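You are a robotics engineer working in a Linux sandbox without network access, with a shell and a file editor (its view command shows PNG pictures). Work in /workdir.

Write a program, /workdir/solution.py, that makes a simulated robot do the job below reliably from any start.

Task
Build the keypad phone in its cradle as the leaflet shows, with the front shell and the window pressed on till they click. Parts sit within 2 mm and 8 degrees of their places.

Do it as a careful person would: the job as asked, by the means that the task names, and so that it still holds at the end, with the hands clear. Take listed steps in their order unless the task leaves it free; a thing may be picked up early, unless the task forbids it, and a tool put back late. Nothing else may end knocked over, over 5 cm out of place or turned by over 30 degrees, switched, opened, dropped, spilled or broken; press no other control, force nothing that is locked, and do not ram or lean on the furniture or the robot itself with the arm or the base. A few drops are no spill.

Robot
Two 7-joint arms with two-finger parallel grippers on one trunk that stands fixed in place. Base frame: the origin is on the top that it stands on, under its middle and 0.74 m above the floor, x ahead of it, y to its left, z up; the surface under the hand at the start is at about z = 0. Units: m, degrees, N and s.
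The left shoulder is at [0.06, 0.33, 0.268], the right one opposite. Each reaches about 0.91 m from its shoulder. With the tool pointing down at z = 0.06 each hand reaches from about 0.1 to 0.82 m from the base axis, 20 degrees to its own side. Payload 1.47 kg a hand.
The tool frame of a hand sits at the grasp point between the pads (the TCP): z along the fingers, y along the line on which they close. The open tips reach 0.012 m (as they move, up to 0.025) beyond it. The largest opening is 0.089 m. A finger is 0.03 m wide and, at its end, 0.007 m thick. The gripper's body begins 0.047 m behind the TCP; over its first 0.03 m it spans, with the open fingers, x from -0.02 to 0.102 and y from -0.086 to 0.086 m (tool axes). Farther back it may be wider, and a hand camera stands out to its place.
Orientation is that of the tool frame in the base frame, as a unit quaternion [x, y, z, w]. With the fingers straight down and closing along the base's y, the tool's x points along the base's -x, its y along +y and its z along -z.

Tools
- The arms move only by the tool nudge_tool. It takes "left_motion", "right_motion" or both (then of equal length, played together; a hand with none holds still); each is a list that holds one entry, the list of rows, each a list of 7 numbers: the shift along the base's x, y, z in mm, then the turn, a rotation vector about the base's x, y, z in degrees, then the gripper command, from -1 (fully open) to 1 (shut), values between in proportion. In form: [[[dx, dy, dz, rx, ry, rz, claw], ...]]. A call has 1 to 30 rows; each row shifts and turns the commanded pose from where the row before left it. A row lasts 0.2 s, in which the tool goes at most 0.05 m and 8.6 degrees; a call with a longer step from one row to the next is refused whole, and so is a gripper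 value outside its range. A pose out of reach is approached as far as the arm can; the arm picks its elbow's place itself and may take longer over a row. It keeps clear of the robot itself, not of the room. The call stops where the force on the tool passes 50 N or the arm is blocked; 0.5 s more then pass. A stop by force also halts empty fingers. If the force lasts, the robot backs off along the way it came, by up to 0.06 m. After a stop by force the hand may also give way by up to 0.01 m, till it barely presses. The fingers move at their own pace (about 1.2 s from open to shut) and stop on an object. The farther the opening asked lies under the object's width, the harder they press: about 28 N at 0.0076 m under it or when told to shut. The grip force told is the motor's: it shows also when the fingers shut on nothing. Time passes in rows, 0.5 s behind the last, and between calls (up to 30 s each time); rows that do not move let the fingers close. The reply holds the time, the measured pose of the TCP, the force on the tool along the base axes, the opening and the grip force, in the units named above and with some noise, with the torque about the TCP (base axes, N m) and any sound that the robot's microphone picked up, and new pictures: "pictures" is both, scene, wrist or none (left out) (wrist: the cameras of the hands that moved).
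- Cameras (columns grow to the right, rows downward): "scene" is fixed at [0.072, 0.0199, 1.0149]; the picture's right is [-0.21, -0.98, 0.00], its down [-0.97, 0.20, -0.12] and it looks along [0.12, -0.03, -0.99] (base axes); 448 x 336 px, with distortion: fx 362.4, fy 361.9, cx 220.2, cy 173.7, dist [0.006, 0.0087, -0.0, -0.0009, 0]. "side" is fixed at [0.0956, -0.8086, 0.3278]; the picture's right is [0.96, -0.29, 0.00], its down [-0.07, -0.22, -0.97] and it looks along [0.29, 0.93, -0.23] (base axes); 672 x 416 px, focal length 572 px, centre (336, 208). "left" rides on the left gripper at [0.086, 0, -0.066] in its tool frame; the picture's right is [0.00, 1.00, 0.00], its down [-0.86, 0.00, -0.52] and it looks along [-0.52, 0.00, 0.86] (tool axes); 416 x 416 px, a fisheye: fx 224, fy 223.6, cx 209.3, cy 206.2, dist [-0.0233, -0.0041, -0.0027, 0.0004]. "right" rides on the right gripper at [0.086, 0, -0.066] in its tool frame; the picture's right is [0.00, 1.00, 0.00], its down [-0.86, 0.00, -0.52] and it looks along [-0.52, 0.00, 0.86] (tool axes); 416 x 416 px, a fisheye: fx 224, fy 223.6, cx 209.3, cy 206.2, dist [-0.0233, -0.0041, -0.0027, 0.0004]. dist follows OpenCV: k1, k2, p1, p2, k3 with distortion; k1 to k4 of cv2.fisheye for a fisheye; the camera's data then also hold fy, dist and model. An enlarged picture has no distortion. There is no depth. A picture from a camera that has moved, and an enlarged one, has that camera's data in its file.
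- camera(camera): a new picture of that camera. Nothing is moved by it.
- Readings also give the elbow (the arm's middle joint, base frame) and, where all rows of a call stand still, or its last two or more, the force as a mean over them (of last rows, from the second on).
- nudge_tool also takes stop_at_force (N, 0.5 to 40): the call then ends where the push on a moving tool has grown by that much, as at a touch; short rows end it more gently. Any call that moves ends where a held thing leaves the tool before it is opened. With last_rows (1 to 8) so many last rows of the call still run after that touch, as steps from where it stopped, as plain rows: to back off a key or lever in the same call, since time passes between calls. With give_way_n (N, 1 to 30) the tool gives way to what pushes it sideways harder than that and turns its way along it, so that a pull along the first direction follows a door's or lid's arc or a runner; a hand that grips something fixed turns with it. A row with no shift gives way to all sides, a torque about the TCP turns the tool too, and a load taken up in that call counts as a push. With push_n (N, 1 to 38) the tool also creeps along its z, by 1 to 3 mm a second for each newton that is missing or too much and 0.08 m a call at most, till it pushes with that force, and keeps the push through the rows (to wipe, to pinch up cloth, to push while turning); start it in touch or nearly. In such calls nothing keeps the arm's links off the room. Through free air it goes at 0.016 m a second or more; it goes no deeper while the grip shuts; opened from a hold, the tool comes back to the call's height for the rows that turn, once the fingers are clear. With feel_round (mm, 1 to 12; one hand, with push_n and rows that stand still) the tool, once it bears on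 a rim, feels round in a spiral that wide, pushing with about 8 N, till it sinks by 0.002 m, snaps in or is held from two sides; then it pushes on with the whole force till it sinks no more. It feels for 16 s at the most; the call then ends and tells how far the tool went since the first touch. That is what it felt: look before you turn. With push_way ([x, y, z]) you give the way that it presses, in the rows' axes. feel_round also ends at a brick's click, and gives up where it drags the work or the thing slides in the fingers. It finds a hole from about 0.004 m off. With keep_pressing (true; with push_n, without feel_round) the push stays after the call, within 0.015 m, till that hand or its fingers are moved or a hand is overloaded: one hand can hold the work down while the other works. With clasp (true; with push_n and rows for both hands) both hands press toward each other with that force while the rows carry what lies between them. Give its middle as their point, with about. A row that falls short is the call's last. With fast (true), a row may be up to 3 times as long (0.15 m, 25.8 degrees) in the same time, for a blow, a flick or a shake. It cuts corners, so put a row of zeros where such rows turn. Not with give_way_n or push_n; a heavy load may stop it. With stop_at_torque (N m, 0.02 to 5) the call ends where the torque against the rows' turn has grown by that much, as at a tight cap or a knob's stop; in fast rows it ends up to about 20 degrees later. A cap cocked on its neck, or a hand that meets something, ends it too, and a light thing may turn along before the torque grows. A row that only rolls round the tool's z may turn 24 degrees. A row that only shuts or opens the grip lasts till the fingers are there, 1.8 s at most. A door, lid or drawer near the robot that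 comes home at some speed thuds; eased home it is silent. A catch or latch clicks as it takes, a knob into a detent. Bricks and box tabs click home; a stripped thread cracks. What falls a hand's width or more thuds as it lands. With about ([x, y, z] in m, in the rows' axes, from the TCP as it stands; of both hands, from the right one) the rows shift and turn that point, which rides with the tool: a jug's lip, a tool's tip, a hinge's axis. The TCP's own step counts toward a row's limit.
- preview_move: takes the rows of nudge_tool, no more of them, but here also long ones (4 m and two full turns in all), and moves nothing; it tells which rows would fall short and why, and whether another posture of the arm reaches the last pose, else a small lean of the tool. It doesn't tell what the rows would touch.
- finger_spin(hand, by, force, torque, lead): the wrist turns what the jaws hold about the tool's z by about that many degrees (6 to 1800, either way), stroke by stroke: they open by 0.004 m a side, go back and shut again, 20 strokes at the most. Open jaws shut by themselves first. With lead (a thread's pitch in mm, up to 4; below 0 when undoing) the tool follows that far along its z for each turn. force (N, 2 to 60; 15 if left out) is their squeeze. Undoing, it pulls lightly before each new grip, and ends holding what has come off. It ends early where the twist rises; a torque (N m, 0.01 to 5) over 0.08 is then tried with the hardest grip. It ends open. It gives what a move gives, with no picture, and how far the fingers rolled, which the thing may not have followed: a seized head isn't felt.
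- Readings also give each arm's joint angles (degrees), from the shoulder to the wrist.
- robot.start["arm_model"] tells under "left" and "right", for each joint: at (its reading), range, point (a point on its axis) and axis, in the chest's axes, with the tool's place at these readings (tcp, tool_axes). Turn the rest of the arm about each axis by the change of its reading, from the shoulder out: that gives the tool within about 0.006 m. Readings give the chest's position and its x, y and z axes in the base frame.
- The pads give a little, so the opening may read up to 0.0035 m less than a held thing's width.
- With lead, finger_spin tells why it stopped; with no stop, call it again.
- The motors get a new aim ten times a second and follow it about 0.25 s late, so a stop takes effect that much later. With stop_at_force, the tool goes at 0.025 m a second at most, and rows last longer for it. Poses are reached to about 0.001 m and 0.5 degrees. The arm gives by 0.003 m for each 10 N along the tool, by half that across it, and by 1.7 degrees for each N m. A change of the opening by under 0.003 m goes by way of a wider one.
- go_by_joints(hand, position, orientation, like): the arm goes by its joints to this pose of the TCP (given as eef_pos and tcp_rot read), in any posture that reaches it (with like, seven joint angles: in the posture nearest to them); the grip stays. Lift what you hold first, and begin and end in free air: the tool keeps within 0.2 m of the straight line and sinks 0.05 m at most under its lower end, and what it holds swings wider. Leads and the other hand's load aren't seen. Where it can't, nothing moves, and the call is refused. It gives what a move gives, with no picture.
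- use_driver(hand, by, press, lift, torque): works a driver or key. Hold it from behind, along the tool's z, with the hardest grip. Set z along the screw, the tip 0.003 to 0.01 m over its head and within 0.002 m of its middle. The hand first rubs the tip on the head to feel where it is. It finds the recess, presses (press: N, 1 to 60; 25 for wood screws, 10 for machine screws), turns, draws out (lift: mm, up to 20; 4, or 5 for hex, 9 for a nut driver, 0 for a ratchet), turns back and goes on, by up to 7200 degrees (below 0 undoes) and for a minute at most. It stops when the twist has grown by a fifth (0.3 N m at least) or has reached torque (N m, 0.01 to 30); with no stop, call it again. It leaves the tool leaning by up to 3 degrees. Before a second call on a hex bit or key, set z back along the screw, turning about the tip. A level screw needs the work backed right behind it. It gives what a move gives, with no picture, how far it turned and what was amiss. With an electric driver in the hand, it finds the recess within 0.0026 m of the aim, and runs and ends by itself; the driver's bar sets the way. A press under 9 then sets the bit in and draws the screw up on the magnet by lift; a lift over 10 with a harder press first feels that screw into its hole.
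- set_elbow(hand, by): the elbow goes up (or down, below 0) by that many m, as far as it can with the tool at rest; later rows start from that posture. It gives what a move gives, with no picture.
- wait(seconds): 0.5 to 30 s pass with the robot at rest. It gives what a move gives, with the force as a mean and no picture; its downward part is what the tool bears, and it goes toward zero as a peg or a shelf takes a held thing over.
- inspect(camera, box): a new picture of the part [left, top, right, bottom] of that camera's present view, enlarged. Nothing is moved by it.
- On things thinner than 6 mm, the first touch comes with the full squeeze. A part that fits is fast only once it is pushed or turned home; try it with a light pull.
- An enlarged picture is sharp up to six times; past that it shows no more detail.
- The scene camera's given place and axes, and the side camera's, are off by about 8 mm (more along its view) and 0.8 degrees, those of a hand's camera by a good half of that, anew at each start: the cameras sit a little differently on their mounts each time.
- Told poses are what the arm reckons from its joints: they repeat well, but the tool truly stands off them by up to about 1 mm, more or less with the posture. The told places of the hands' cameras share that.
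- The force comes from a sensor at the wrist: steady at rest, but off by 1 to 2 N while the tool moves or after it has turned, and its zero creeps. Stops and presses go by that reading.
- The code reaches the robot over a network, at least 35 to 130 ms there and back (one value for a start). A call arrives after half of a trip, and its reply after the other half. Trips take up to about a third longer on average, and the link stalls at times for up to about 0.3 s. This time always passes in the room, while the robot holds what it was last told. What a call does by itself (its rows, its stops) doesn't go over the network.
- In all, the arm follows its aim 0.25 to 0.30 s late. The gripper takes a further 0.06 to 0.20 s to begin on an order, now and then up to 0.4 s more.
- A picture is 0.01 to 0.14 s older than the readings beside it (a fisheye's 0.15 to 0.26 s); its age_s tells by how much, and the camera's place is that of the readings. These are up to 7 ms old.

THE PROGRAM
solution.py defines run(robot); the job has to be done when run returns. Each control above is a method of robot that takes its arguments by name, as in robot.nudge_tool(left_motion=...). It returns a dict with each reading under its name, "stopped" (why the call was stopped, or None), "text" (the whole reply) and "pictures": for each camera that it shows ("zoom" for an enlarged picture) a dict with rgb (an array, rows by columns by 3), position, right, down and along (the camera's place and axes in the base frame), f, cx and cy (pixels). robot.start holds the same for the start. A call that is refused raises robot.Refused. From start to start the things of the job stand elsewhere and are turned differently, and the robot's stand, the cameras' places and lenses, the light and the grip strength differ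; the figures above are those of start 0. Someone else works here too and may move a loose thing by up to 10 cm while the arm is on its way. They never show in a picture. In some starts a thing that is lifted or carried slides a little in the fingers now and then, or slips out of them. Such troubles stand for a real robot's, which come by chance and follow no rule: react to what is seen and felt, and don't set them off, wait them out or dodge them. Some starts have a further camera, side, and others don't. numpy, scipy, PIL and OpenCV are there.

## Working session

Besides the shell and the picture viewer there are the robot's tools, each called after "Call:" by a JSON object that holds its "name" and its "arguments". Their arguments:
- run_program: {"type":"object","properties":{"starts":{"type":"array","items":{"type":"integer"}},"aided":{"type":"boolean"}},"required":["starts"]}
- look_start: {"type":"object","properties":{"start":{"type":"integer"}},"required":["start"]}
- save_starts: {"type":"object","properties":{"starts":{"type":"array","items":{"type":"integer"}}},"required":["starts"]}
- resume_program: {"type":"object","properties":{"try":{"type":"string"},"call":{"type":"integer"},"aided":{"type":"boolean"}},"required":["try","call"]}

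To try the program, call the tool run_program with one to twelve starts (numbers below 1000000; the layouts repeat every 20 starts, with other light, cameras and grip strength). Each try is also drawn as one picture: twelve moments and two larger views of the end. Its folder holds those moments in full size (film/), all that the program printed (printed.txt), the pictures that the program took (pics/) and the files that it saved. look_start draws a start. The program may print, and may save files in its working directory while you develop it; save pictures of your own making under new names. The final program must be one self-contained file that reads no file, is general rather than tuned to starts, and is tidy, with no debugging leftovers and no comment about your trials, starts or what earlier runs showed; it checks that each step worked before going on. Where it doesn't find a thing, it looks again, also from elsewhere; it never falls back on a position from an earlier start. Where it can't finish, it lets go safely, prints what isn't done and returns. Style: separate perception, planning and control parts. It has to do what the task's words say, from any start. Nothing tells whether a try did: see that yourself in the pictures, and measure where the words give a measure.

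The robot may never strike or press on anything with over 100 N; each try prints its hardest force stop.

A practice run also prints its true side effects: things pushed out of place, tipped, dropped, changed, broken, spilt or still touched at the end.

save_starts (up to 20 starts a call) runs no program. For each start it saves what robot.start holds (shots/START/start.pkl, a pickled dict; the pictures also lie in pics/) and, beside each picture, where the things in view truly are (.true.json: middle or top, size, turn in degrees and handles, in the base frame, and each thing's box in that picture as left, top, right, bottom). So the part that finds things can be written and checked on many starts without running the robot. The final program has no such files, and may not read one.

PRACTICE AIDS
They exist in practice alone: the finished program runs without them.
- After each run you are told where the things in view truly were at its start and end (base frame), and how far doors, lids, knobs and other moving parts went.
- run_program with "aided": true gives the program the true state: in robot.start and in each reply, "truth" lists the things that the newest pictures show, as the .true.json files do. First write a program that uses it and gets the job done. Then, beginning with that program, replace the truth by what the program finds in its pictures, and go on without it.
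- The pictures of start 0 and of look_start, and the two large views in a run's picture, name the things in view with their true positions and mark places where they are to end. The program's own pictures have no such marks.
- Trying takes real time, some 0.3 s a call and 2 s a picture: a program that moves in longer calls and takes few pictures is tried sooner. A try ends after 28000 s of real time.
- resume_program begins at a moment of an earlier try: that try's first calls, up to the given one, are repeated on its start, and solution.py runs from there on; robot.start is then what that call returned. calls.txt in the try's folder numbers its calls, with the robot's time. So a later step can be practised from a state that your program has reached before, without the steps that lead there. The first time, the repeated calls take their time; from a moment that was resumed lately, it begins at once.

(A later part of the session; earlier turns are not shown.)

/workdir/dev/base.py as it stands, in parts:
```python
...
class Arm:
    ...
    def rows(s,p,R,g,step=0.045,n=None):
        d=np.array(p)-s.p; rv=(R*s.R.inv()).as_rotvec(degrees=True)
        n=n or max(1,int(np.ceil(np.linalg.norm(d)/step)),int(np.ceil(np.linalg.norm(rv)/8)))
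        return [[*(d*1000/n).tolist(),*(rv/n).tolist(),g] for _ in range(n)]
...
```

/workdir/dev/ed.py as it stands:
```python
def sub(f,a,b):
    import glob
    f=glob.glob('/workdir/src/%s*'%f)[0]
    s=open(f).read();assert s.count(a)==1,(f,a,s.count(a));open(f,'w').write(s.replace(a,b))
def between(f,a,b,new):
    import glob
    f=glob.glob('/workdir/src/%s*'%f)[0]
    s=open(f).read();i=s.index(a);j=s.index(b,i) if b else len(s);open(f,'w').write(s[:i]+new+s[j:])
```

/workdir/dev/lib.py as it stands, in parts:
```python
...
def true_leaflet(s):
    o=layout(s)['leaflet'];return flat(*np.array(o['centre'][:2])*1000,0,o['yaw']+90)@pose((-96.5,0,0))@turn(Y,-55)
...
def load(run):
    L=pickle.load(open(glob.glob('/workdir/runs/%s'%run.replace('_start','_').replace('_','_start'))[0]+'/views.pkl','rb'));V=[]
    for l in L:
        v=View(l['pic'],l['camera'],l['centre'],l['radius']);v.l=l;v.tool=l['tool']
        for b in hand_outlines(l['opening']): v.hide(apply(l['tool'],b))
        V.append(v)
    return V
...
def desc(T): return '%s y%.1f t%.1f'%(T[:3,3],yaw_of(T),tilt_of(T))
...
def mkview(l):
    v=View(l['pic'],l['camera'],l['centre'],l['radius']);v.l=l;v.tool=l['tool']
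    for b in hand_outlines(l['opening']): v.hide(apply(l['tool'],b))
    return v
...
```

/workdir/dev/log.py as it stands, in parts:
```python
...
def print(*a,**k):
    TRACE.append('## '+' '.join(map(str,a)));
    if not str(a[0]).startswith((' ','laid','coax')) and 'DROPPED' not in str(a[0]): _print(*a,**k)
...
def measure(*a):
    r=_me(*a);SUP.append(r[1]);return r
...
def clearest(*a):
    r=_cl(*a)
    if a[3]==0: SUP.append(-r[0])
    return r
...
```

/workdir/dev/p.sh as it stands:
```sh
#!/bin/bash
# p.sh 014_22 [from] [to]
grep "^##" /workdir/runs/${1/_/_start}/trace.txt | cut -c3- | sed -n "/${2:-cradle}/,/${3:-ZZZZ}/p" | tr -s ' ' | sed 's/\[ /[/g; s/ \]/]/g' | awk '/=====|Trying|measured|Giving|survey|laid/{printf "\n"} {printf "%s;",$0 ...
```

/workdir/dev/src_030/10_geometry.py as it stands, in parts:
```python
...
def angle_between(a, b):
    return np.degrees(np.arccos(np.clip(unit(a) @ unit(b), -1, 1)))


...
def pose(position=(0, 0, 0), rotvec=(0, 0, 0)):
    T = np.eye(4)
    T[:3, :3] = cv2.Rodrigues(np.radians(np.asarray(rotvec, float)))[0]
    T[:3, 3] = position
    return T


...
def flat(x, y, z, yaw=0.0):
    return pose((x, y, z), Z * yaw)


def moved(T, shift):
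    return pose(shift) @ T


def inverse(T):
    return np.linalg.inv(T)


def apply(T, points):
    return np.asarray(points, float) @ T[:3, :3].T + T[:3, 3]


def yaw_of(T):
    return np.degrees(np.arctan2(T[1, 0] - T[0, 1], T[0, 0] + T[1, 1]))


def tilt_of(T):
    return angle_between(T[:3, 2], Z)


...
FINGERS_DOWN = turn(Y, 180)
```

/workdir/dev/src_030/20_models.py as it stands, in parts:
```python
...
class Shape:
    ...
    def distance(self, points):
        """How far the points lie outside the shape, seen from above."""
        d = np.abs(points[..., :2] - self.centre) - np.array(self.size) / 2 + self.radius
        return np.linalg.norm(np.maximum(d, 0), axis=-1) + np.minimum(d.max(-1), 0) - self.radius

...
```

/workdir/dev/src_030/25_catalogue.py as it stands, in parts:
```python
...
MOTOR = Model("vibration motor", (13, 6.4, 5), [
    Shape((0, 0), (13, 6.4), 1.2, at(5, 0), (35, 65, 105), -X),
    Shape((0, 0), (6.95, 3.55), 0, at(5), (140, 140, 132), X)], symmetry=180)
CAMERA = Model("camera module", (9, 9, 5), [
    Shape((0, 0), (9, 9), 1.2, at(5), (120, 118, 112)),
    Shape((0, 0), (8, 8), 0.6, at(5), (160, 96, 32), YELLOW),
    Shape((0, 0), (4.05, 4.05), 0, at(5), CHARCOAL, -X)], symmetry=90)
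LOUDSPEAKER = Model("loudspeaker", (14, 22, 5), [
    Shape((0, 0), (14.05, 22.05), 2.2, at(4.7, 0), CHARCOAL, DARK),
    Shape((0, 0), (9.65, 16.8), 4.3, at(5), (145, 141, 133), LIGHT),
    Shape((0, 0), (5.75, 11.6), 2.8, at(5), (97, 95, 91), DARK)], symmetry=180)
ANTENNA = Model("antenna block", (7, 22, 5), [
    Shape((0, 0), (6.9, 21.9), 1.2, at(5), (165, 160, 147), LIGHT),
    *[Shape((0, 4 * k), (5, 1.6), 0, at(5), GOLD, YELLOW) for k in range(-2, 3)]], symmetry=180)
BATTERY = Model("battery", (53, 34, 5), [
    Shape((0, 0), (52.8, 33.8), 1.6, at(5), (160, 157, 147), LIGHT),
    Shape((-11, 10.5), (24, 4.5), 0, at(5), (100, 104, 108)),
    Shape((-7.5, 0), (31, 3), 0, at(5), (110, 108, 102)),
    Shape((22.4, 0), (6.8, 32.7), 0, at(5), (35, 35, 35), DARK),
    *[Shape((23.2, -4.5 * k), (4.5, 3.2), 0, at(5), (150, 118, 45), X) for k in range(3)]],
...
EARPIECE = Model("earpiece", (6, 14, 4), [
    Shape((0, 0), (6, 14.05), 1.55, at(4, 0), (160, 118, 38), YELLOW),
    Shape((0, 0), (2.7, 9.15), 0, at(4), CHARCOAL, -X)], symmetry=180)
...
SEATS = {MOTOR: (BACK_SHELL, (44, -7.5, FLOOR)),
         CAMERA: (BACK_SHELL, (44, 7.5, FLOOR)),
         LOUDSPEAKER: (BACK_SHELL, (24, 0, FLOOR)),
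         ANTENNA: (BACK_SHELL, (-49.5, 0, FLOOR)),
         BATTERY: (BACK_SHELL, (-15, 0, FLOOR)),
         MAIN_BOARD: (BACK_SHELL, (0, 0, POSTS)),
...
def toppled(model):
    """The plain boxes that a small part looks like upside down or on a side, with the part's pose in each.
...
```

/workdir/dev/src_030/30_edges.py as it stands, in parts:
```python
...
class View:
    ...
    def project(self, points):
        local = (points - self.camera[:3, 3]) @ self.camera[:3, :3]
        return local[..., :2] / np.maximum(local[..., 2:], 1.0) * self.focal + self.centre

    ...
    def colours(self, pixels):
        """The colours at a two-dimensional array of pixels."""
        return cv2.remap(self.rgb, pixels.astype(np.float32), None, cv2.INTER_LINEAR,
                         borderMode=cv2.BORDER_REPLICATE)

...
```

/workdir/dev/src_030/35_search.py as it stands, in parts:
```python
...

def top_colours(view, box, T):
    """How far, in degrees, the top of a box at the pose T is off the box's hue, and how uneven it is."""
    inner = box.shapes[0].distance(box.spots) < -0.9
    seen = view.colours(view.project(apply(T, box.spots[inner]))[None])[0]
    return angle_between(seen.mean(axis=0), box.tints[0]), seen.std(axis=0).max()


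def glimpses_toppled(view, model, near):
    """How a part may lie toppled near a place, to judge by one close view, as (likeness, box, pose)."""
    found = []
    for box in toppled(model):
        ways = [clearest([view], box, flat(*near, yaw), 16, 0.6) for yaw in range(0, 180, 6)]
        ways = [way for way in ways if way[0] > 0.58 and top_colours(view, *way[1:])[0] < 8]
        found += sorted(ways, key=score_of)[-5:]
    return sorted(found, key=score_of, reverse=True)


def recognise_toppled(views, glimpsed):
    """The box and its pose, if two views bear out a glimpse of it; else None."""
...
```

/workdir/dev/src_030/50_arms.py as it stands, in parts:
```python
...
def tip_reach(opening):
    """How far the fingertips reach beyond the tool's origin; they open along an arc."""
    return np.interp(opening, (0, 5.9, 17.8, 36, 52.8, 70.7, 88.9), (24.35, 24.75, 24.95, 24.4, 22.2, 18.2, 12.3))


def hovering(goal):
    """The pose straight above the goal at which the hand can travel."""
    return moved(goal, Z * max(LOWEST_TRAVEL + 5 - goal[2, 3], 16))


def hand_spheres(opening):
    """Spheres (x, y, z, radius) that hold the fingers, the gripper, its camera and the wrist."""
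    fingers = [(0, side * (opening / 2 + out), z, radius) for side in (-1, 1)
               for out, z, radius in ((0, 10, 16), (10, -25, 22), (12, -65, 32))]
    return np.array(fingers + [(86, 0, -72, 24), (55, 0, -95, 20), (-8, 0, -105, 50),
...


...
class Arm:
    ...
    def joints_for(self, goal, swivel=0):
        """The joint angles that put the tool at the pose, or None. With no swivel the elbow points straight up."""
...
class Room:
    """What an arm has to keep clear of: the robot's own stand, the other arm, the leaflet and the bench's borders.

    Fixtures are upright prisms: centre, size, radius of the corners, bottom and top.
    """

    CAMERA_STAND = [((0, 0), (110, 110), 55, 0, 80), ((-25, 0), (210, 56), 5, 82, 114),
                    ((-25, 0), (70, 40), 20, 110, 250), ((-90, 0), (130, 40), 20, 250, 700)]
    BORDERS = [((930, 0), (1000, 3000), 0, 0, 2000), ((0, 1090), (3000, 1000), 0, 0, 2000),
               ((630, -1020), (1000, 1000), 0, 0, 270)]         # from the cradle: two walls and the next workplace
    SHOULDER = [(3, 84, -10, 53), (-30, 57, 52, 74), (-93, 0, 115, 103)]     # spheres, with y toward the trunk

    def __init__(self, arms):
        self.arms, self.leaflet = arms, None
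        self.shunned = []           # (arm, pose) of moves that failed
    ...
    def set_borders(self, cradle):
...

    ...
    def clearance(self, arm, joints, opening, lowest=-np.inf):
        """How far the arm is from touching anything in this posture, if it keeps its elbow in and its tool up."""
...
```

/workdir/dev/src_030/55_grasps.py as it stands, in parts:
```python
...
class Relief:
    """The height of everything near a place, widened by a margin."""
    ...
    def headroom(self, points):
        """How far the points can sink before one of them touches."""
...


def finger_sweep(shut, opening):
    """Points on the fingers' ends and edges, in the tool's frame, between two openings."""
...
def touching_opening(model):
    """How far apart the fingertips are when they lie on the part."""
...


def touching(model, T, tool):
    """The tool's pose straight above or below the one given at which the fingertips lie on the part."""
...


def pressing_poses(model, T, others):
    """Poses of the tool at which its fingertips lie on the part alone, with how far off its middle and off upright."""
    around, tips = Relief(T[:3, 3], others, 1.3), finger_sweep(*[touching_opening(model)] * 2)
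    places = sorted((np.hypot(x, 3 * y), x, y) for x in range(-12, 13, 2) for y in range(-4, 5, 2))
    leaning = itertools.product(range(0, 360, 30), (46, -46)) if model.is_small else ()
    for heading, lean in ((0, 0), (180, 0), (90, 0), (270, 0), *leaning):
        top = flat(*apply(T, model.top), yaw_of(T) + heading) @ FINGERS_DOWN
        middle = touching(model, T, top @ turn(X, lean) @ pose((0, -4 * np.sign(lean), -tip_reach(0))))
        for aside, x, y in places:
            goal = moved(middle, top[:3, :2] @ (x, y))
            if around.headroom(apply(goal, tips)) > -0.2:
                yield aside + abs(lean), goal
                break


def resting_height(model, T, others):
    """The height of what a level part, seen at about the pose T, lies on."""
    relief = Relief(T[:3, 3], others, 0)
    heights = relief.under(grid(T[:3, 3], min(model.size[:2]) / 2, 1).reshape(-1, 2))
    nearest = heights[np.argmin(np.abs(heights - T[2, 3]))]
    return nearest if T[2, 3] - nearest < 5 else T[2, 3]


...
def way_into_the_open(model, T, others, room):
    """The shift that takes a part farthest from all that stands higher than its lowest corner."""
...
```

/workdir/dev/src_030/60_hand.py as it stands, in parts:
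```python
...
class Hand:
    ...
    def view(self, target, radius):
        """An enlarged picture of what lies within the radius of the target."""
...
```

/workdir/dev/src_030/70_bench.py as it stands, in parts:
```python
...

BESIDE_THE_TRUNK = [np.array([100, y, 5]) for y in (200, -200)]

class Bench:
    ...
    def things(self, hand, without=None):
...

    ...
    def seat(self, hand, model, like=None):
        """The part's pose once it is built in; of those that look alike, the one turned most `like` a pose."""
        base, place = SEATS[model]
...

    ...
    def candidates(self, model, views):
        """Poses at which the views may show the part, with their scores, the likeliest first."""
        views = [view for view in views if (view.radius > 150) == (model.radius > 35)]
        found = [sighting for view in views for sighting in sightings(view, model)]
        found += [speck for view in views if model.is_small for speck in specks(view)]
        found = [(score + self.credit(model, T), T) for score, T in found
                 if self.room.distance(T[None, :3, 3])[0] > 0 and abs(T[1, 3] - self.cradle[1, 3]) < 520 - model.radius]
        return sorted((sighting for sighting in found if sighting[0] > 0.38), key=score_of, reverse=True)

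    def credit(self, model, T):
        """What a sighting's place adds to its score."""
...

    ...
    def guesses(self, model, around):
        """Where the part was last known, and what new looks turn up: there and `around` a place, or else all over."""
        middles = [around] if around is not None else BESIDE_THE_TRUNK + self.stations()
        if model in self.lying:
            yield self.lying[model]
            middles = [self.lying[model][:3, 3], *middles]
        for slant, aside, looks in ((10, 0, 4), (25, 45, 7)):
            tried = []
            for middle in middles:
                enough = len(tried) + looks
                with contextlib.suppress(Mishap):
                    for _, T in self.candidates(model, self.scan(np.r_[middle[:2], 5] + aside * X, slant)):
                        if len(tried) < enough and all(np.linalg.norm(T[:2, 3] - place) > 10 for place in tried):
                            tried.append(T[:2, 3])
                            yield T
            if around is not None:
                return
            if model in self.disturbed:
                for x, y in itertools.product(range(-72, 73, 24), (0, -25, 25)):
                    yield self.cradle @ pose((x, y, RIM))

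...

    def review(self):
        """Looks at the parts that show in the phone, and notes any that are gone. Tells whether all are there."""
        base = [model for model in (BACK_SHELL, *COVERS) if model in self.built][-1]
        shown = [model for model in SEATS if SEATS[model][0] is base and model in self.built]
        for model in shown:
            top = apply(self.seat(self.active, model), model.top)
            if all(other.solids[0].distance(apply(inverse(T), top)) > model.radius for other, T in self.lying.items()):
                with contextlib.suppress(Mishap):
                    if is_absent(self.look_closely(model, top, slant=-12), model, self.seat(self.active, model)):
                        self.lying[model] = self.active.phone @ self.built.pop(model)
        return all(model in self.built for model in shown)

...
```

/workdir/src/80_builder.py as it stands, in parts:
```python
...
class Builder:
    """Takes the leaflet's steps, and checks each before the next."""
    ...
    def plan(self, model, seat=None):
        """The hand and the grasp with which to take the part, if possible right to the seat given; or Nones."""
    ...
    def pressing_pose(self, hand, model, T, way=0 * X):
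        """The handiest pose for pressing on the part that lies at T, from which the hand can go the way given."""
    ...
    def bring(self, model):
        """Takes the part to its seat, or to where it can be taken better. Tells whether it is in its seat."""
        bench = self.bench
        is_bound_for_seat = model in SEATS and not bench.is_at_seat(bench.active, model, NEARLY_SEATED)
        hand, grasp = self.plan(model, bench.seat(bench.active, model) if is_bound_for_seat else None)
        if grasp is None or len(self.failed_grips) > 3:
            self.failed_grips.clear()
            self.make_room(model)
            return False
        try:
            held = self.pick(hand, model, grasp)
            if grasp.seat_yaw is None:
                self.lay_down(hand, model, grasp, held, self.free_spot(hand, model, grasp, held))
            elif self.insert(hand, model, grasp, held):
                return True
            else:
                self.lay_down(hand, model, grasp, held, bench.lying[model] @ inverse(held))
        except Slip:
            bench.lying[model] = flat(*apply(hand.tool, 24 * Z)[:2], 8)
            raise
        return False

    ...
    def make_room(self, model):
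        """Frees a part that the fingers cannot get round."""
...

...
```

View /workdir/v/a.png

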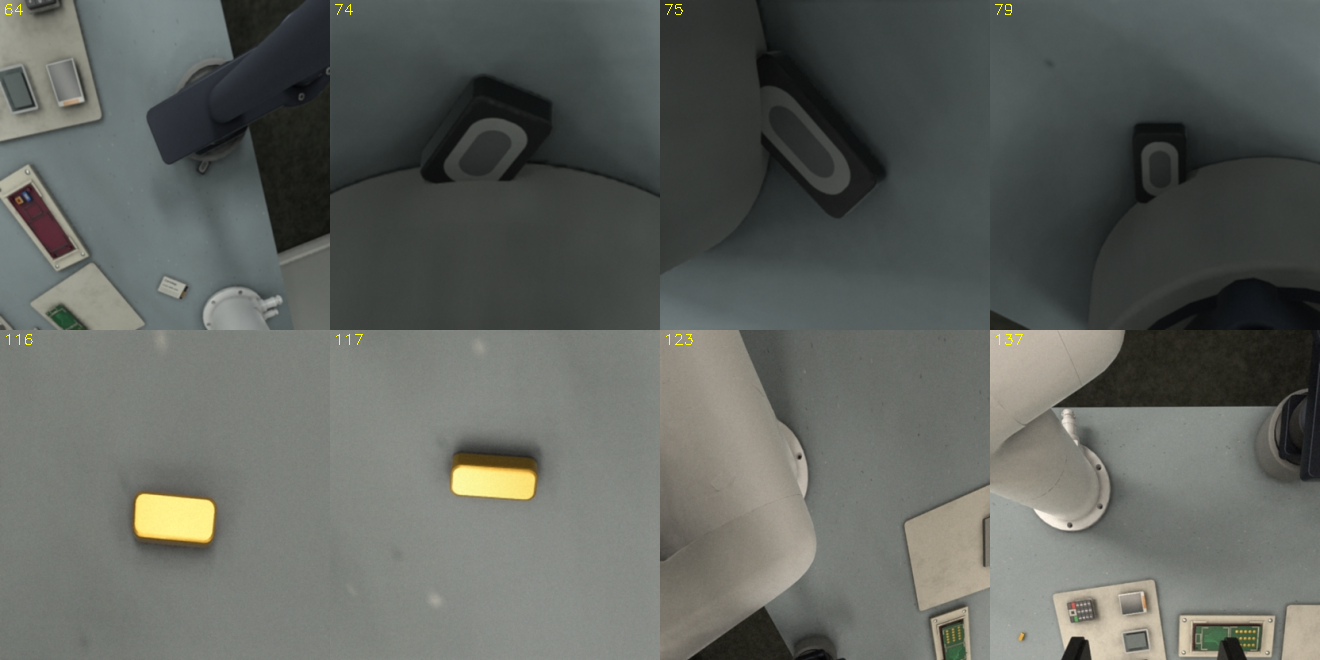

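```bash
cd /workdir && W=420 dev/p.sh 031_138 "= key" "= front"; W=110 dev/p.sh 031_138 "= cam" "= key" | grep -c NONE;  W=130 dev/p.sh 031_138 "= cam" "= key" | awk '/NONE/{n++; if(n>3) next} !/NONE/{if(n) print "   (" n " misses)"; n=0} {print}'; cat > dev/t11.py <<'E'
exec(open('/workdir/dev/lib.py').read())
L=pickle.load(open('/workdir/runs/031_start135/views.pkl','rb'));V=[mkview(L[i]) for i in(116,117)];pickle.dump([L[116],L[117]],open('/workdir/dev/ear_up.pkl','wb'))
for box in toppled(EARPIECE):
    w=max((clearest(V[:1],box,flat(296,-425,5,yaw),16,0.6) for yaw in range(0,180,6)),key=score_of)
    inner = box.shapes[0].distance(box.spots) < -0.9
    print(box.size,w[0],desc(w[2]),top_colours(V[0],box,w[2]),V[0].colours(V[0].project(apply(w[2], box.spots[inner]))[None])[0].mean(0))
E
python3 dev/t11.py; grep -h "review" runs/031*/trace.txt | awk '{m=$5>$6?$5:$6; if(!($4 in mn)||m<mn[$4]) mn[$4]=m; n[$4]++} END{for(k in mn) print k,n[k],mn[k]}'; grep ABSENT runs/031*/trace.txt
```

```text
 ===== key mat t=1502 real 2746;
 v377 measured key mat left 0.77 [193.2 -259.9 12.] y-88.4 t0.0 TRUE 193,-260,15 y-88 t0; plan left cost 1.8 w33 bite 4.2 drop 0.6 off 5 tilt 8 0 ; touch 0.1; v378 confirm 0.82 [0.1 -0.5 -0.2]; settle False 3 [0.1 -0.1 -0.]; grip 34.5 21N ; v379 in hand 0.74 [-0. -0.4 -0.3 -0.1 0.3 1.4] TRUE 294,45,41 y-90 t2 exp [294.5 44.4 40.5]; v380 seat 0.61 [-0.2 0. 0.1]; settle False 5 [0.1 -0.3 0.5]; v381 confirm 0.76 [-0.2 -
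 Trying again: the key mat does not sit in its seat.;
 v385 measured key mat left 0.76 [293.9 43.2 21.1] y-89.1 t2.6 TRUE 293,43,25 y-89 t2; v386 review earpi 0.82 0.62 ; coax key mat [-0.2 1.3 -0.4 2.5 0.8 -1.2]; touch -0.1; v387 confirm 0.84 [-0.7 -1.6 1.2]; touch 1.2; touch 1.1; v388 seat 0.32 [0. 0. 0.]; v389 confirm 0.86 [-0.1 -2.2 1.1]; ! the key mat does not sit in its seat;
 Trying again: the key mat does not sit in its seat.;
 v391 measured key mat left 0.86 [293.5 43. 22.2] y-89.0 t0.0 TRUE 293,43,25 y-89 t2; v392 review earpi 0.85 0.63 ; coax key mat [0.1 1.5 -1.5 0. 0. -1.3]; touch -0.4; v393 confirm 0.87 [-0.4 -1.7 1.2]; touch 1.2; touch 1.0; v394 seat 0.33 [0. 0. 0.]; v395 confirm 0.85 [-0.3 -2.2 1.3]; ! the key mat does not sit in its seat;
 Trying again: the key mat does not sit in its seat.;
 v397 measured key mat left 0.78 [293.4 42.9 21.3] y-88.9 t3.0 TRUE 293,43,25 y-89 t2; v398 review earpi 0.84 0.60 ; plan left cost 10.1 w33 bite 4.2 drop 0.0 off 0 tilt 3 None ; v399 confirm 0.66 [0.1 -0.2 0.]; feel False [0.2 -0. -0.1]; grip 32.8 16N ; feel True [-0.4 -0.2 3.7];
 laid down key mat;
 v401 measured key mat left 0.87 [193.2 19.1 0.] y-89.1 t0.0 TRUE 193,19,3 y-89 t0; v402 review earpi 0.81 0.59 ; v403 review displ 0.70 0.92 ; plan left cost 0.0 w33 bite 4.2 drop 0.0 off -0 tilt 0 0 ; touch 0.3; v404 confirm 0.84 [-0.2 -0. 0.1]; settle False 2 [0.1 0.2 0.]; grip 32.8 15N ; v405 in hand 0.80 [0.2 0. -0. -0.1 0.6 0.] TRUE 293,45,40 y-90 t0 exp [293.8 44.8 40.3]; v406 seat 0.57 [-0.1 -0.6 0.]; feel Tr
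 ===== front shell t=1775 real 3109;

68

 ===== camera module t=209 real 855;
 v54 measured camera module left 1.00 [440.9 197.1 0.] y56.9 t0.0 TRUE 441,197,3 y-123 t0; plan left cost 5.7 w9 bite 4.0 drop 3.4
 Trying again: the camera module slipped out of the fingers.;
 v56 measured camera module left 0.00 NONE near [364. 49. 8.] TRUE 430,145,5 y164 t90;
   (1 misses)
 v69 measured camera module left -0.81 [430. 145. 0.] y-104.9 t0.0 BOX[5. 9. 9.] TRUE 430,145,5 y164 t90; v70 review vibra 0.92 0.
 laid down camera module;
 v73 measured camera module left 1.00 [212.7 15.5 0.] y75.7 t0.0 TRUE 213,16,3 y-104 t0; v74 review vibra 0.91 0.62 ; plan left co
 ===== loudspeaker t=358 real 1092;
 v82 measured loudspeaker left 0.93 [221.3 96.1 0.] y63.2 t0.0 TRUE 221,96,3 y63 t0; plan left cost 2.3 w22 bite 4.2 drop 1.8 off 
 ===== antenna block t=410 real 1170;
 v89 measured antenna block left 0.00 NONE near [247. -428. 5.] TRUE 304,280,8 y-4 t0;
 v101 measured antenna block right 0.20 NONE near [368. -481. 5.] TRUE 304,280,8 y-4 t0;
 v102 measured antenna block right 0.00 NONE near [255. -451. 5.] TRUE 304,280,8 y-4 t0;
   (66 misses)
 v283 measured main board right 0.89 [278.5 240.3 12.] y-100.3 t0.0 TRUE 278,240,13 y-100 t0; plan right cost 10.0 w42 bite 4.2 dr
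 laid down main board;
 v296 measured antenna block right 0.98 [304. 280.4 5.] y-4.3 t0.0 TRUE 304,280,8 y-4 t0; plan right cost 13.9 w22 bite 4.2 drop 0
 Trying again: the antenna block slipped out of the fingers.;
 v298 measured antenna block right 0.00 NONE near [227. 21. 8.] TRUE 277,185,16 y-11 t0;
   (1 misses)
 v310 measured antenna block right 0.98 [277.1 185. 14.3] y168.5 t0.0 TRUE 277,185,16 y-11 t0; v311 review vibra 0.94 0.46 ; v312 
 ===== battery t=1134 real 2297;
 v321 measured battery right 0.97 [377.1 -15.7 0.] y-116.1 t0.0 TRUE 377,-16,3 y-116 t0; plan right cost 2.3 w34 bite 4.2 drop 2.3
 Trying again: the battery slipped out of the fingers.;
 v324 measured battery right 0.94 [381. -19.1 0.] y-110.8 t0.0 TRUE 381,-19,3 y-111 t0; v325 review vibra 0.91 0.61 ; v326 review 
 Trying again: the battery slipped out of the fingers.;
 v331 measured battery right 0.94 [300.8 34.2 15.4] y-92.9 t4.3 TRUE 300,35,18 y-93 t4; v332 review vibra 0.93 0.76 ; v333 review 
 laid down battery;
 v336 measured battery right 0.94 [192.4 19.5 0.] y-93.0 t0.0 TRUE 193,20,3 y-93 t0; v337 review vibra 0.96 0.68 ; v338 review cam
 ===== main board t=1314 real 2516;
 v348 measured main board right 0.92 [276.3 204.3 12.] y-100.3 t0.0 TRUE 276,204,13 y-100 t0; v349 review vibra 0.91 0.73 ; v350 r
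 ===== earpiece t=1376 real 2600;
 v361 measured earpiece right 0.73 [424.9 0.2 0.] y26.7 t0.0 TRUE 425,1,2 y27 t0; plan right cost 2.3 w6 bite 3.7 drop 1.8 off -0 
 ===== display t=1436 real 2677;
 v369 measured display left 0.79 [191.1 -175.2 12.] y-88.6 t0.0 TRUE 191,-175,14 y-88 t0; plan left cost 2.3 w35 bite 4.2 drop 2.3
 ===== key mat t=1502 real 2746;

[ 6. 14.  4.] 0.9336686134338379 [ 297.2 -427.4    5. ] y60.0 t0.0 (np.float64(12.862867466259566), np.float32(4.6384444)) [254.24 240.66 139.93]
[ 4. 14.  6.] 0.7688176035881042 [ 297.2 -426.8    5. ] y66.0 t0.0 (np.float64(12.796341357205376), np.float32(3.6744173)) [254.24 240.37 139.44]
[ 4.  6. 14.] 0.7118897438049316 [ 293.  -426.8    5. ] y60.0 t0.0 (np.float64(12.207822712231328), np.float32(10.705894)) [252.59 236.24 134.24]
key 11 m
displ 13 0.66
anten 17 0.94
louds 19 0.90
earpi 17 0.76
camer 42 1.00
batte 11 0.83
vibra 51 0.87
```

```bash
cd /workdir && cat > /tmp/e.py <<'E'
exec(open('/workdir/dev/ed.py').read())
between('35','def top_colours','def glimpses_toppled','''def top_colours(view, box, T):
    """How many degrees the top of a box at the pose T is off the box's hue, allowing for glare, and how uneven."""
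    inner = box.shapes[0].distance(box.spots) < -0.9
    seen = view.colours(view.project(apply(T, box.spots[inner]))[None])[0]
    glare = max(seen.mean(axis=0).max() - 190, 0) / 6
    return angle_between(seen.mean(axis=0), box.tints[0]) - glare, seen.std(axis=0).max()


''')
sub('70','''        found = [(score + self.credit(model, T), T) for score, T in found
                 if self.room.distance(T[None, :3, 3])[0] > 0 and abs(T[1, 3] - self.cradle[1, 3]) < 520 - model.radius]
        return sorted((sighting for sighting in found if sighting[0] > 0.38), key=score_of, reverse=True)
''','''        found = [(score + self.credit(model, T), T) for score, T in found if self.has_place(model, T[:3, 3])]
        return sorted((sighting for sighting in found if sighting[0] > 0.38), key=score_of, reverse=True)

    def has_place(self, model, point):
        """Whether the part could lie at this point, on the bench and outside all that stands on it."""
        return (point[0] > BENCH_EDGE and abs(point[1] - self.cradle[1, 3]) < 520 - model.radius
                and self.room.distance(point[None])[0] > 0)
''')
sub('70','BESIDE_THE_TRUNK = [','BENCH_EDGE = -30\nBESIDE_THE_TRUNK = [')
sub('70','''        for slant, aside, looks in ((10, 0, 4), (25, 45, 7)):''','''        for slant, aside, more in ((10, 0, 1), (25, 45, 3)):''')
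sub('70','enough = len(tried) + looks','enough = len(tried) + 3 + more * (model in self.disturbed)')
sub('70','    def review(self):','''    def verify_neighbours(self, model):
        """Measures the small parts that were only glimpsed beside this one. Tells whether they were all there."""
        place = self.lying[model][:2, 3]
        beside = [other for other, T in self.lying.items() if other in SEATS and other not in self.disturbed
                  and other.is_small and np.linalg.norm(T[:2, 3] - place) < model.radius + 30]
        for other in beside:
            if found := self.measure(other, self.lying.pop(other)):
                self.lying[other] = found[1]
        return all(other in self.lying for other in beside)

    def review(self):''')
sub('80','''            self.make_room(model)
            return False''','''            if bench.verify_neighbours(model):
                self.make_room(model)
            return False''')
E
python3 /tmp/e.py; cat > dev/t11.py <<'E'
exec(open('/workdir/dev/lib.py').read())
V=[mkview(l) for l in pickle.load(open('/workdir/dev/ear_up.pkl','rb'))]
g=glimpses_toppled(V[0],EARPIECE,np.array([296,-425,5.]));r=recognise_toppled(V,g);print(len(g),r and (r[0].size,desc(r[1])))
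L=pickle.load(open('/workdir/runs/031_start130/views.pkl','rb'))
def at0(v,px,z=0):
    ray=v.camera[:3,:3]@np.r_[(np.array(px)*416/330-v.centre)/v.focal,1];p=v.camera[:3,3]+ray*(z-v.camera[2,3])/ray[2];return p[:2].round(1),np.linalg.norm(p[:2]).round(1)
v=mkview(L[74]);print(v.camera[:3,3],[at0(v,p) for p in((2,188),(80,165),(240,168),(328,195))],at0(v,(140,181),5))
L=pickle.load(open('/workdir/runs/031_start135/views.pkl','rb'))
v=mkview(L[137]);print([at0(v,p) for p in((100,77),(260,77))])
E
python3 dev/t11.py; cat dev/t7.py | head -60; grep -n "inspect" runs/031_start130/calls.txt | sed -n '64,66p;76,80p'
```

```text
15 (array([ 6., 14.,  4.]), '[ 297.52 -426.58    0.38] y63.3 t0.0')
[ 82.34 156.55 113.42] [(array([-7.2, 49.7]), np.float64(50.2)), (array([ 7.9, 49.3]), np.float64(49.9)), (array([31.9, 37.5]), np.float64(49.3)), (array([42.9, 24.8]), np.float64(49.6))] (array([18.1, 46.6]), np.float64(50.0))
[(array([ -51.7, -293.8]), np.float64(298.3)), (array([-50.6, -61. ]), np.float64(79.3))]
_pp=pressing_poses;LEAN=[1]
def pressing_poses(*a): return [x for x in _pp(*a) if (x[0]>=46)==LEAN[0]]
def install_(b,m):
    if m in (FRONT_SHELL,DISPLAY,KEY_MAT,WINDOW,MAIN_BOARD): return
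    LEAN[0]=m in (MOTOR,CAMERA,ANTENNA,LOUDSPEAKER)
    try:
        b.find(m);T=b.bench.lying[m];b.drag_clear(m);w=b.bench.lying[m];b.find(m)
        print('DRAG',m.name,T[:3,3].round(),'wanted',(difference(w,T)[:3]/.8).round(),'got',difference(b.bench.lying[m],T).round())
    except Mishap as e: print('FAILED',e);b.let_go()
Builder.install=install_
194:194 308.8 s inspect
198:198 316.2 s inspect
199:199 316.4 s inspect
213:213 331.9 s inspect
216:216 337.3 s inspect
219:219 339.7 s inspect
224:224 360.9 s inspect
227:227 364.3 s inspect
```

```bash
cd /workdir && cat > /tmp/e.py <<'E'
exec(open('/workdir/dev/ed.py').read())
sub('70','BENCH_EDGE = -30\n','BENCH_EDGE = -45                # the least x at which anything can lie\n')
sub('50','((0, 0), (110, 110), 55, 0, 80)','((0, 0), (102, 102), 51, 0, 80)')
between('55','def pressing_poses','def resting_height','''def pressing_poses(model, T, others):
    """Poses of the tool at which its fingertips lie on the part alone, with how far off its middle and off upright.

    A leaning hand may also touch just the end of the part that is nearest to it.
    """
    around, tips = Relief(T[:3, 3], others, 1.3), finger_sweep(*[touching_opening(model)] * 2)
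    places = sorted((np.hypot(x, 3 * y), x, y) for x in range(-12, 13, 2) for y in range(-4, 5, 2))
    upright = itertools.product((0, 180, 90, 270), [0], [0])
    leaning = itertools.product(range(0, 360, 20), (46, -46), (0, 0.6)) if model.is_small else ()
    for heading, lean, outward in (*upright, *leaning):
        top = flat(*apply(T, model.top), yaw_of(T) + heading) @ FINGERS_DOWN
        end = outward * np.sign(lean) * apply(inverse(top) @ T, model.corners)[:, 1].max()
        middle = touching(model, T, top @ pose(end * Y, lean * X) @ pose((0, -4 * np.sign(lean), -tip_reach(0))))
        for aside, x, y in places:
            goal = moved(middle, top[:3, :2] @ (x, y))
            if y * end <= 0 and around.headroom(apply(goal, tips)) > -0.2:
                yield aside + abs(lean) + 3 * abs(end), goal
                break


''')
E
python3 /tmp/e.py; cat > dev/t12.py <<'E'
exec(open('/workdir/dev/lib.py').read())
class R: start=pickle.load(open('/workdir/shots/10/start.pkl','rb'))
b=Builder(R);B=b.bench;B.cradle=flat(293,20,12,-90);B.room.set_borders(B.cradle);B.room.leaflet=true_leaflet(10)
for h in B.hands: h.phone=B.cradle
B.active=B.hands[1]
for m,x,y,yaw in((LOUDSPEAKER,23.3,51.9,126.5),(LOUDSPEAKER,33,73,126.5),(CAMERA,23,52,10),(MOTOR,62,0,40),(EARPIECE,45,-40,10),(ANTENNA,135,362,20),(MOTOR,112,278,57),(BATTERY,40,62,20),(BATTERY,125,270,40)):
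    T=flat(x,y,0,yaw);B.lying={m:T};t=time.time()
    h,g=b.plan(m,B.seat(B.active,m));print(m.name,x,y,'plan',g and (h.side,round(g.cost),round(180-tilt_of(g.tool))),round(time.time()-t),end=' ')
    way=way_into_the_open(m,T,B.things(B.active,without=m),B.room);print(way.round(),end=' ')
    for h in B.hands:
        try: G=b.pressing_pose(h,m,T,way);print(h.side,apply(G,24.4*Z).round(),G[:3,2].round(1),end=' ')
        except Refusal: print(h.side,'none',end=' ')
    print(round(time.time()-t))
E
python3 dev/t12.py
```

```text
loudspeaker 23.3 51.9 plan None 9 [14. 24.  0.] left none right none 12
loudspeaker 33 73 plan ('right', 16, 15) 4 [14. 24.  0.] left [30. 72. 10.] [-0.7 -0.2 -0.7] right [31. 71. 10.] [-0.6 -0.4 -0.7] 7
camera module 23 52 plan None 9 [12. 21.  0.] left none right none 12
vibration motor 62 0 plan None 8 [24.  0.  0.] left none right none 11Traceback (most recent call last):
  File "/workdir/dev/t12.py", line 8, in <module>
    h,g=b.plan(m,B.seat(B.active,m));print(m.name,x,y,'plan',g and (h.side,round(g.cost),round(180-tilt_of(g.tool))),round(time.time()-t),end=' ')
                 ~~~~~~^^^^^^^^^^^^
  File "/workdir/src/70_bench.py", line 40, in seat
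    seat = hand.phone @ self.built[base] @ pose(place)
                        ~~~~~~~~~~^^^^^^
KeyError: <__main__.Model object at 0x7f10c2c948d0>
```

```bash
cd /workdir && cat > dev/t13.py <<'E'
exec(open('/workdir/dev/t12.py').read().split('for m,x,y')[0])
m=LOUDSPEAKER;T=flat(23.3,51.9,0,126.5);B.lying={m:T};rows=[]
for c,G in pressing_poses(m,T,B.things(B.active,without=m)):
    sp=hand_spheres(0.6);P=apply(G,sp[:,:3]);d=B.room.distance(P)-sp[:,3]
    P2=apply(hovering(G),sp[:,:3]);d2=B.room.distance(P2)-sp[:,3]
    rows.append((d.min(),c,G,d.argmin(),d2.min(),d2.argmin()))
for dm,c,G,i,d2,i2 in sorted(rows,key=score_of)[-12:]:
    cl=[]
    for h in B.hands:
        j=h.arm.joints_for(G);cl.append(None if j is None else round(B.room.clearance(h.arm,j,0.6),1))
    print('%.1f'%dm,i,'hover %.1f'%d2,i2,round(c),apply(G,24.4*Z).round(),G[:3,2].round(2),G[:3,0].round(1),cl)
E
python3 dev/t13.py
```

```text
-3.6 3 hover -3.6 3 46 [21. 50. 10.] [-0.58 -0.43 -0.69] [ 0.6 -0.8 -0. ] [np.float64(-3.6), np.float64(-3.7)]
-3.6 0 hover -3.6 0 46 [21. 50. 10.] [-0.58 -0.43 -0.69] [-0.6  0.8 -0. ] [np.float64(-3.6), np.float64(-3.7)]
-2.9 3 hover -2.9 3 46 [22. 50. 10.] [-0.4  -0.6  -0.69] [ 0.8 -0.6 -0. ] [None, np.float64(-13.7)]
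-2.9 0 hover -2.9 0 46 [22. 50. 10.] [-0.4  -0.6  -0.69] [-0.8  0.6 -0. ] [None, np.float64(-13.7)]
-1.4 3 hover -1.4 3 62 [22. 54. 10.] [ 0.32 -0.64 -0.69] [ 0.9  0.4 -0. ] [np.float64(-1.4), np.float64(-57.6)]
-1.4 0 hover -1.4 0 62 [22. 54. 10.] [ 0.32 -0.64 -0.69] [-0.9 -0.4 -0. ] [np.float64(-1.4), np.float64(-57.7)]
0.6 0 hover 0.6 0 69 [28. 53. 10.] [-0.69 -0.2  -0.69] [-0.3  1.  -0. ] [np.float64(0.6), np.float64(0.6)]
0.6 3 hover 0.6 3 69 [28. 53. 10.] [-0.69 -0.2  -0.69] [ 0.3 -1.  -0. ] [np.float64(0.6), np.float64(0.6)]
2.4 3 hover 2.4 3 66 [26. 54. 10.] [-0.58 -0.43 -0.69] [ 0.6 -0.8 -0. ] [np.float64(2.4), np.float64(2.3)]
2.4 0 hover 2.4 0 66 [26. 54. 10.] [-0.58 -0.43 -0.69] [-0.6  0.8 -0. ] [np.float64(2.4), np.float64(2.3)]
4.7 0 hover 4.7 0 69 [26. 56. 10.] [-0.4  -0.6  -0.69] [-0.8  0.6 -0. ] [None, np.float64(-13.3)]
4.7 3 hover 4.7 3 69 [26. 56. 10.] [-0.4  -0.6  -0.69] [ 0.8 -0.6 -0. ] [None, np.float64(-13.1)]
```

```bash
cd /workdir && cat > /tmp/e.py <<'E'
exec(open('/workdir/dev/ed.py').read())
sub('50','((0, 0), (102, 102), 51, 0, 80)','((0, 0), (100, 100), 50, 0, 80)')
between('55','    upright = itertools.product((0, 180','        middle = touching(','''    leaning = itertools.product(range(0, 360, 15), (46, -46, 50, -50)) if model.is_small else ()
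    for heading, lean in ((0, 0), (180, 0), (90, 0), (270, 0), *leaning):
        top = flat(*apply(T, model.top), yaw_of(T) + heading) @ FINGERS_DOWN
        half = apply(inverse(top) @ T, model.corners)[:, 1].max()
        end = np.sign(lean) * max(half - 3.5, 0) if abs(lean) == 50 else 0
''')
sub('55','A leaning hand may also touch just the end of the part that is nearest to it.','At its widest lean the hand touches just the part\'s nearest end.')
between('70','    def verify_neighbours','    def review','''    def verify_neighbours(self, model):
        """Measures the small parts that were only glimpsed beside this one. Tells whether they lie as thought."""
        beside = {other: T for other, T in self.lying.items() if other in SEATS and other not in self.disturbed
                  and other.is_small and np.linalg.norm(T[:2, 3] - self.lying[model][:2, 3]) < model.radius + 30}
        for other in beside:
            if found := self.measure(other, self.lying.pop(other)):
                self.lying[other] = found[1]
        return all(other in self.lying and np.linalg.norm(T[:2, 3] - self.lying[other][:2, 3]) < 2.5
                   for other, T in beside.items())

''')
E
python3 /tmp/e.py; sed -i 's/^B.active=B.hands\[1\]/B.active=B.hands[1];B.built[MAIN_BOARD]=pose((0,0,POSTS))/' dev/t12.py; python3 dev/t12.py
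```

```text
loudspeaker 23.3 51.9 plan None 9 [14. 24.  0.] left [27. 55. 10.] [-0.6 -0.5 -0.6] right [27. 55. 10.] [-0.6 -0.5 -0.6] 14
loudspeaker 33 73 plan ('right', 15, 22) 4 [14. 24.  0.] left [30. 72. 10.] [-0.7 -0.3 -0.7] right [31. 71. 10.] [-0.6 -0.4 -0.7] 8
camera module 23 52 plan None 10 [12. 21.  0.] left none right none 14
vibration motor 62 0 plan None 9 [24.  0.  0.] left none right none 12
earpiece 45 -40 plan None 9 [ 19. -16.   0.] left [ 46. -41.   9.] [-0.6  0.4 -0.6] right [ 46. -41.   9.] [-0.6  0.4 -0.6] 13
antenna block 135 362 plan None 15 [25.  9.  0.] left [133. 360.  10.] [-0.5 -0.6 -0.7] right [139. 360.  10.] [-0.7  0.3 -0.6] 19
vibration motor 112 278 plan None 14 [ 19. -16.   0.] left none right none 18
battery 40 62 plan ('right', 24, 55) 9 [19. 34.  0.] left none right none 9
battery 125 270 plan ('right', 23, 55) 12 [ 30. -25.   0.] left none right none 12
```

```bash
cd /workdir && cat src/10_geometry.py src/20_models.py; sed -n 60,160p src/30_edges.py
```

```text
# --------------------------------------------------------------------------------------
# Geometry. Lengths are in mm, angles in degrees, poses are 4 x 4 matrices.
# --------------------------------------------------------------------------------------

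X, Y, Z = np.eye(3)


def unit(v):
    return v / np.maximum(np.linalg.norm(v, axis=-1, keepdims=True), 1e-12)


def angle_between(a, b):
    return np.degrees(np.arccos(np.clip(unit(a) @ unit(b), -1, 1)))


def wrap(angle, period=360.0):
    return (angle + period / 2) % period - period / 2


def pose(position=(0, 0, 0), rotvec=(0, 0, 0)):
    T = np.eye(4)
    T[:3, :3] = cv2.Rodrigues(np.radians(np.asarray(rotvec, float)))[0]
    T[:3, 3] = position
    return T


def frame(position, axes):
    return pose(position, Rotation.from_matrix(np.transpose(axes)).as_rotvec(degrees=True))


def turn(axis, angle):
    return pose(rotvec=axis * angle)


def flat(x, y, z, yaw=0.0):
    return pose((x, y, z), Z * yaw)


def moved(T, shift):
    return pose(shift) @ T


def inverse(T):
    return np.linalg.inv(T)


def apply(T, points):
    return np.asarray(points, float) @ T[:3, :3].T + T[:3, 3]


def yaw_of(T):
    return np.degrees(np.arctan2(T[1, 0] - T[0, 1], T[0, 0] + T[1, 1]))


def tilt_of(T):
    return angle_between(T[:3, 2], Z)


def difference(goal, now):
    """The shift and the rotation vector, in base axes, that take `now` to `goal`."""
    rotation = Rotation.from_matrix(goal[:3, :3] @ now[:3, :3].T)
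    return np.r_[goal[:3, 3] - now[:3, 3], rotation.as_rotvec(degrees=True)]


def stepped(T, step):
    """The pose T after a shift and a turn about its own origin, both in base axes."""
    result = pose(rotvec=step[3:]) @ T
    result[:3, 3] = T[:3, 3] + step[:3]
    return result


def score_of(result):
    """The score that leads a tuple, as a key to sort by."""
    return result[0]


def grid(centre, half, step):
    """Points of a square about the centre, indexed by their steps along x and y."""
    ticks = np.arange(-round(half / step), round(half / step) + 1) * step
    return np.stack(np.meshgrid(ticks, ticks, indexing="ij"), axis=-1) + np.asarray(centre)[:2]


FINGERS_DOWN = turn(Y, 180)
# --------------------------------------------------------------------------------------
# What the things look like. Each is a set of rounded rectangles in its own frame, whose
# origin is the middle of its underside.
# --------------------------------------------------------------------------------------

# Colour contrasts by which the two sides of an edge differ.
LIGHT, RED, YELLOW, GREEN = unit(np.array([[1, 1, 1], [1, -1, 0], [1, 0, -1], [-1, 1, 0]]))
DARK, ANY = -LIGHT, np.zeros(3)


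def red_and_green(image):
    """The image with its reds and greens made to stand out."""
    return image + 4 * (image @ RED)[..., None] * RED


def edge_ways(image):
    """How the image's edges run. This still tells a glossy thing when it mirrors a lamp."""
    along_x, along_y = np.gradient(image, axis=(0, 1))
    slopes = along_x + 1j * along_y
    ways = np.sum(slopes ** 2, axis=2) / (np.sum(np.abs(slopes) ** 2, axis=2) + 150)
    return np.dstack([ways.real, ways.imag, np.zeros_like(ways.real)])


@dataclass
class Shape:
    """A print, a body or an opening.

    `profile` lists (widening, height) for the rims that may form its outline in a picture,
    the top one first. `cue` is how its inside differs from its outside; with none, its
    outline is not used. `keep` selects the stretches of the outline that exist.
    """
    centre: tuple
    size: tuple
    radius: float
    profile: list
    colour: tuple = None
    cue: np.ndarray = None
    opening: bool = False
    keep: object = None

    def distance(self, points):
        """How far the points lie outside the shape, seen from above."""
        d = np.abs(points[..., :2] - self.centre) - np.array(self.size) / 2 + self.radius
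        return np.linalg.norm(np.maximum(d, 0), axis=-1) + np.minimum(d.max(-1), 0) - self.radius

    def outline(self, spacing):
        """Points along the outline and the outward normals there."""
        core = np.array(self.size) / 2 - self.radius
        points, normals = [], []
        for side in range(4):
            angle = side * np.pi / 2
            normal = np.round([np.cos(angle), np.sin(angle)])
            along = np.array([-normal[1], normal[0]])
            half = core[1 - side % 2] - (0.35 if self.radius < 0.5 else 0)
            count = int(np.ceil(2 * half / spacing))
            for k in range(count):
                points.append(normal * (core + self.radius) + along * half * ((2 * k + 1) / count - 1))
                normals.append(normal)
            count = int(np.ceil(self.radius * np.pi / 2 / spacing)) if self.radius >= 1.4 else 0
            for arc in angle + (np.arange(count) + 0.5) / max(count, 1) * np.pi / 2:
                normals.append(np.array([np.cos(arc), np.sin(arc)]))
                points.append((normal + along) * core + normals[-1] * self.radius)
        points, normals = np.array(points) + self.centre, np.array(normals)
        kept = self.keep(*points.T) if self.keep else slice(None)
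        return points[kept], normals[kept]


class Model:
    """A thing's size and looks, with its edges and colours laid out as sample points.

    `solids` is what fingers coming from above can meet of it, where that is not just a box.
    `features` makes of an image what the thing is best told by.
    """

    def __init__(self, name, size, shapes, symmetry=360, solids=(), features=np.asarray):
        self.name, self.size, self.shapes, self.symmetry = name, np.array(size, float), shapes, symmetry
        self.features = features
        self.radius = np.hypot(*self.size[:2]) / 2
        self.is_small, self.is_thin = self.radius < 15, self.size[2] < 3
        self.top = Z * self.size[2]
        self.corners = np.array(list(itertools.product((-0.5, 0.5), (-0.5, 0.5), (0, 1)))) * self.size
        self.solids = solids or [Shape((0, 0), size[:2], 1, at(size[2]))]

        rims, normals, cues = [], [], []
        for shape in (s for s in shapes if s.cue is not None):
            points, outward = shape.outline(max(0.5, np.sqrt(self.radius) / 5))
            profile = (shape.profile * 2)[:2]
            rims.append(np.stack([np.c_[points + outward * wider, np.full(len(points), z)]
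                                  for wider, z in profile], axis=1))
            sign = -1 if shape.opening else 1
            normals.append(np.c_[sign * outward, np.zeros(len(points))])
            cues.append(np.tile(sign * shape.cue, (len(points), 1)))
        self.rims, self.normals, self.cues = map(np.concatenate, (rims, normals, cues))

        spots = grid((0, 0), self.radius, self.radius / 20).reshape(-1, 2)
        spots = spots[shapes[0].distance(spots) < 0]
        self.spots, self.tints = np.c_[spots, np.full(len(spots), size[2])], self.paint(spots, self.radius / 20)

    def paint(self, points, blur):
        """The thing's colours at these points of its top."""
        colours = np.zeros((*points.shape[:-1], 3)) + self.shapes[0].colour
        for shape in (s for s in self.shapes if s.colour):
            cover = np.clip(0.5 - shape.distance(points) / blur, 0, 1)[..., None]
            colours += cover * (shape.colour - colours)
        return colours


def at(*heights):
    """The profile of a shape with upright sides."""
    return [(0, z) for z in heights]
class Edges:
    """Where a picture shows the edges of a model, within `reach` of where a pose puts them."""

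    def __init__(self, view, model, T, reach):
        points, normals = outline_in(view, model, T)
        pixels, index = view.project(apply(T, points)), np.arange(len(points))
        self.scale = view.pixel_size(T[:3, 3])
        span = max(reach / self.scale, 2.0)
        offsets = np.arange(-np.ceil(span) - 2, np.ceil(span) + 2.1, 0.5)
        profile = view.colours(pixels[:, None] + offsets[:, None] * normals[:, None])
        slope, offsets = profile[:, :-4] - profile[:, 4:], offsets[2:-2]
        contrast = np.where(model.cues.any(axis=1)[:, None],
                            np.einsum("nsc,nc->ns", slope, model.cues), np.linalg.norm(slope, axis=2))
        before, here, after = contrast[:, :-2], contrast[:, 1:-1], contrast[:, 2:]
        offsets = offsets[1:-1]
        peaks = here * ((here >= before) & (here > after))
        best = index, np.argmax(peaks * np.exp(-(offsets / span) ** 2), axis=1)
        bend = np.minimum(before[best] - 2 * here[best] + after[best], -1e-6)
        offset = offsets[best[1]] + 0.25 * (before[best] - after[best]) / bend

        self.in_view = view.contains(pixels)
        self.found = found = self.in_view & (peaks[best] > 4)
        self.view, self.points, self.normals = view, points[found], normals[found]
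        self.pixels = (pixels + offset[:, None] * normals)[found]
        self.weights = np.minimum(peaks[best][found] / 20, 1.0)

    def misses(self, T):
        """How far, in pixels, each edge at the pose T lies from where it was found."""
        return np.sum((self.view.project(apply(T, self.points)) - self.pixels) * self.normals, axis=1)


def robust_solve(misses, start, spread, weights, tolerance):
    """The parameters that make `misses` small, ignoring misses well above `tolerance`.

    Each parameter is expected within its `spread` of zero; one with no spread is fixed.
    """
    x, free = np.array(start, float), np.flatnonzero(spread)
    stiffness = 1 / np.asarray(spread, float)[free] ** 2
    for _ in range(5):
        miss = misses(x)
        jacobian = np.array([misses(x + 0.01 * np.eye(len(x))[k]) - miss for k in free]) / 0.01
        weighted = jacobian * weights / (1 + (miss / tolerance) ** 2) ** 2
        x[free] -= np.linalg.solve(weighted @ jacobian.T + np.diag(stiffness),
                                   weighted @ miss + stiffness * x[free])
    return x


def narrowing(reach):
    """Ever shorter search distances, down to a quarter of a millimetre."""
    return np.geomspace(reach, 0.25, 3 + int(np.log2(max(reach, 0.25) / 0.25)))


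def tolerances(edges, reach):
    return np.concatenate([np.full(len(e.weights), max(1.0, 1.2 * reach / e.scale)) for e in edges])


SLIDING = (20, 20, 0, 0, 0, 20)
LEVEL = (20, 20, 20, 0, 0, 20)
FREE = (20, 20, 20, 20, 20, 20)


def best_fit(views, model, guesses, spread=SLIDING, reach=1.5):
    """The pose near one of the guesses at which the model's edges lie on those in the pictures, and its support.

    `spread` tells how far it may shift along and turn about its own axes. The arm's reckoning
    differs a little from one posture to the next, so two lines of sight need not quite meet.
    """
    rays = [view.camera[:3, 3] - guesses[0][:3, 3] for view in views]
    skews = np.outer(np.linspace(-1, 1, len(views)), unit(np.cross(rays[0], rays[-1])))

    def fitted(guess):
        def varied(x):
            T = guess @ pose(model.top + x[:3], x[3:6]) @ pose(-model.top)
            return [moved(T, x[6] * skew) for skew in skews]

        def misses(x):
            return np.concatenate([e.misses(T) for e, T in zip(edges, varied(x))])

        x = np.zeros(7)
        for distance in narrowing(reach):
            edges = [Edges(view, model, T, distance) for view, T in zip(views, varied(x))]
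            x = robust_solve(misses, x, (*spread, 0.3 * (len(views) > 1)),
                             np.concatenate([e.weights for e in edges]), tolerances(edges, distance))
        return np.mean(varied(x), axis=0), edge_support(views, model, varied(x))

    return max(map(fitted, guesses), key=lambda result: result[1])


def fit(views, model, guess, spread=SLIDING, reach=1.5):
    return best_fit(views, model, [guess], spread, reach)[0]


def edge_support(views, model, poses):
    """The share of the model's edges that the pictures show where its pose for each puts them."""
    edges = [Edges(view, model, T, 0.6) for view, T in zip(views, poses)]
    hits = sum(np.sum(np.abs(e.misses(T)) < max(0.8, 0.2 / e.scale)) for e, T in zip(edges, poses))
    return hits / max(sum(e.in_view.sum() for e in edges), 0.3 * len(model.rims))
```

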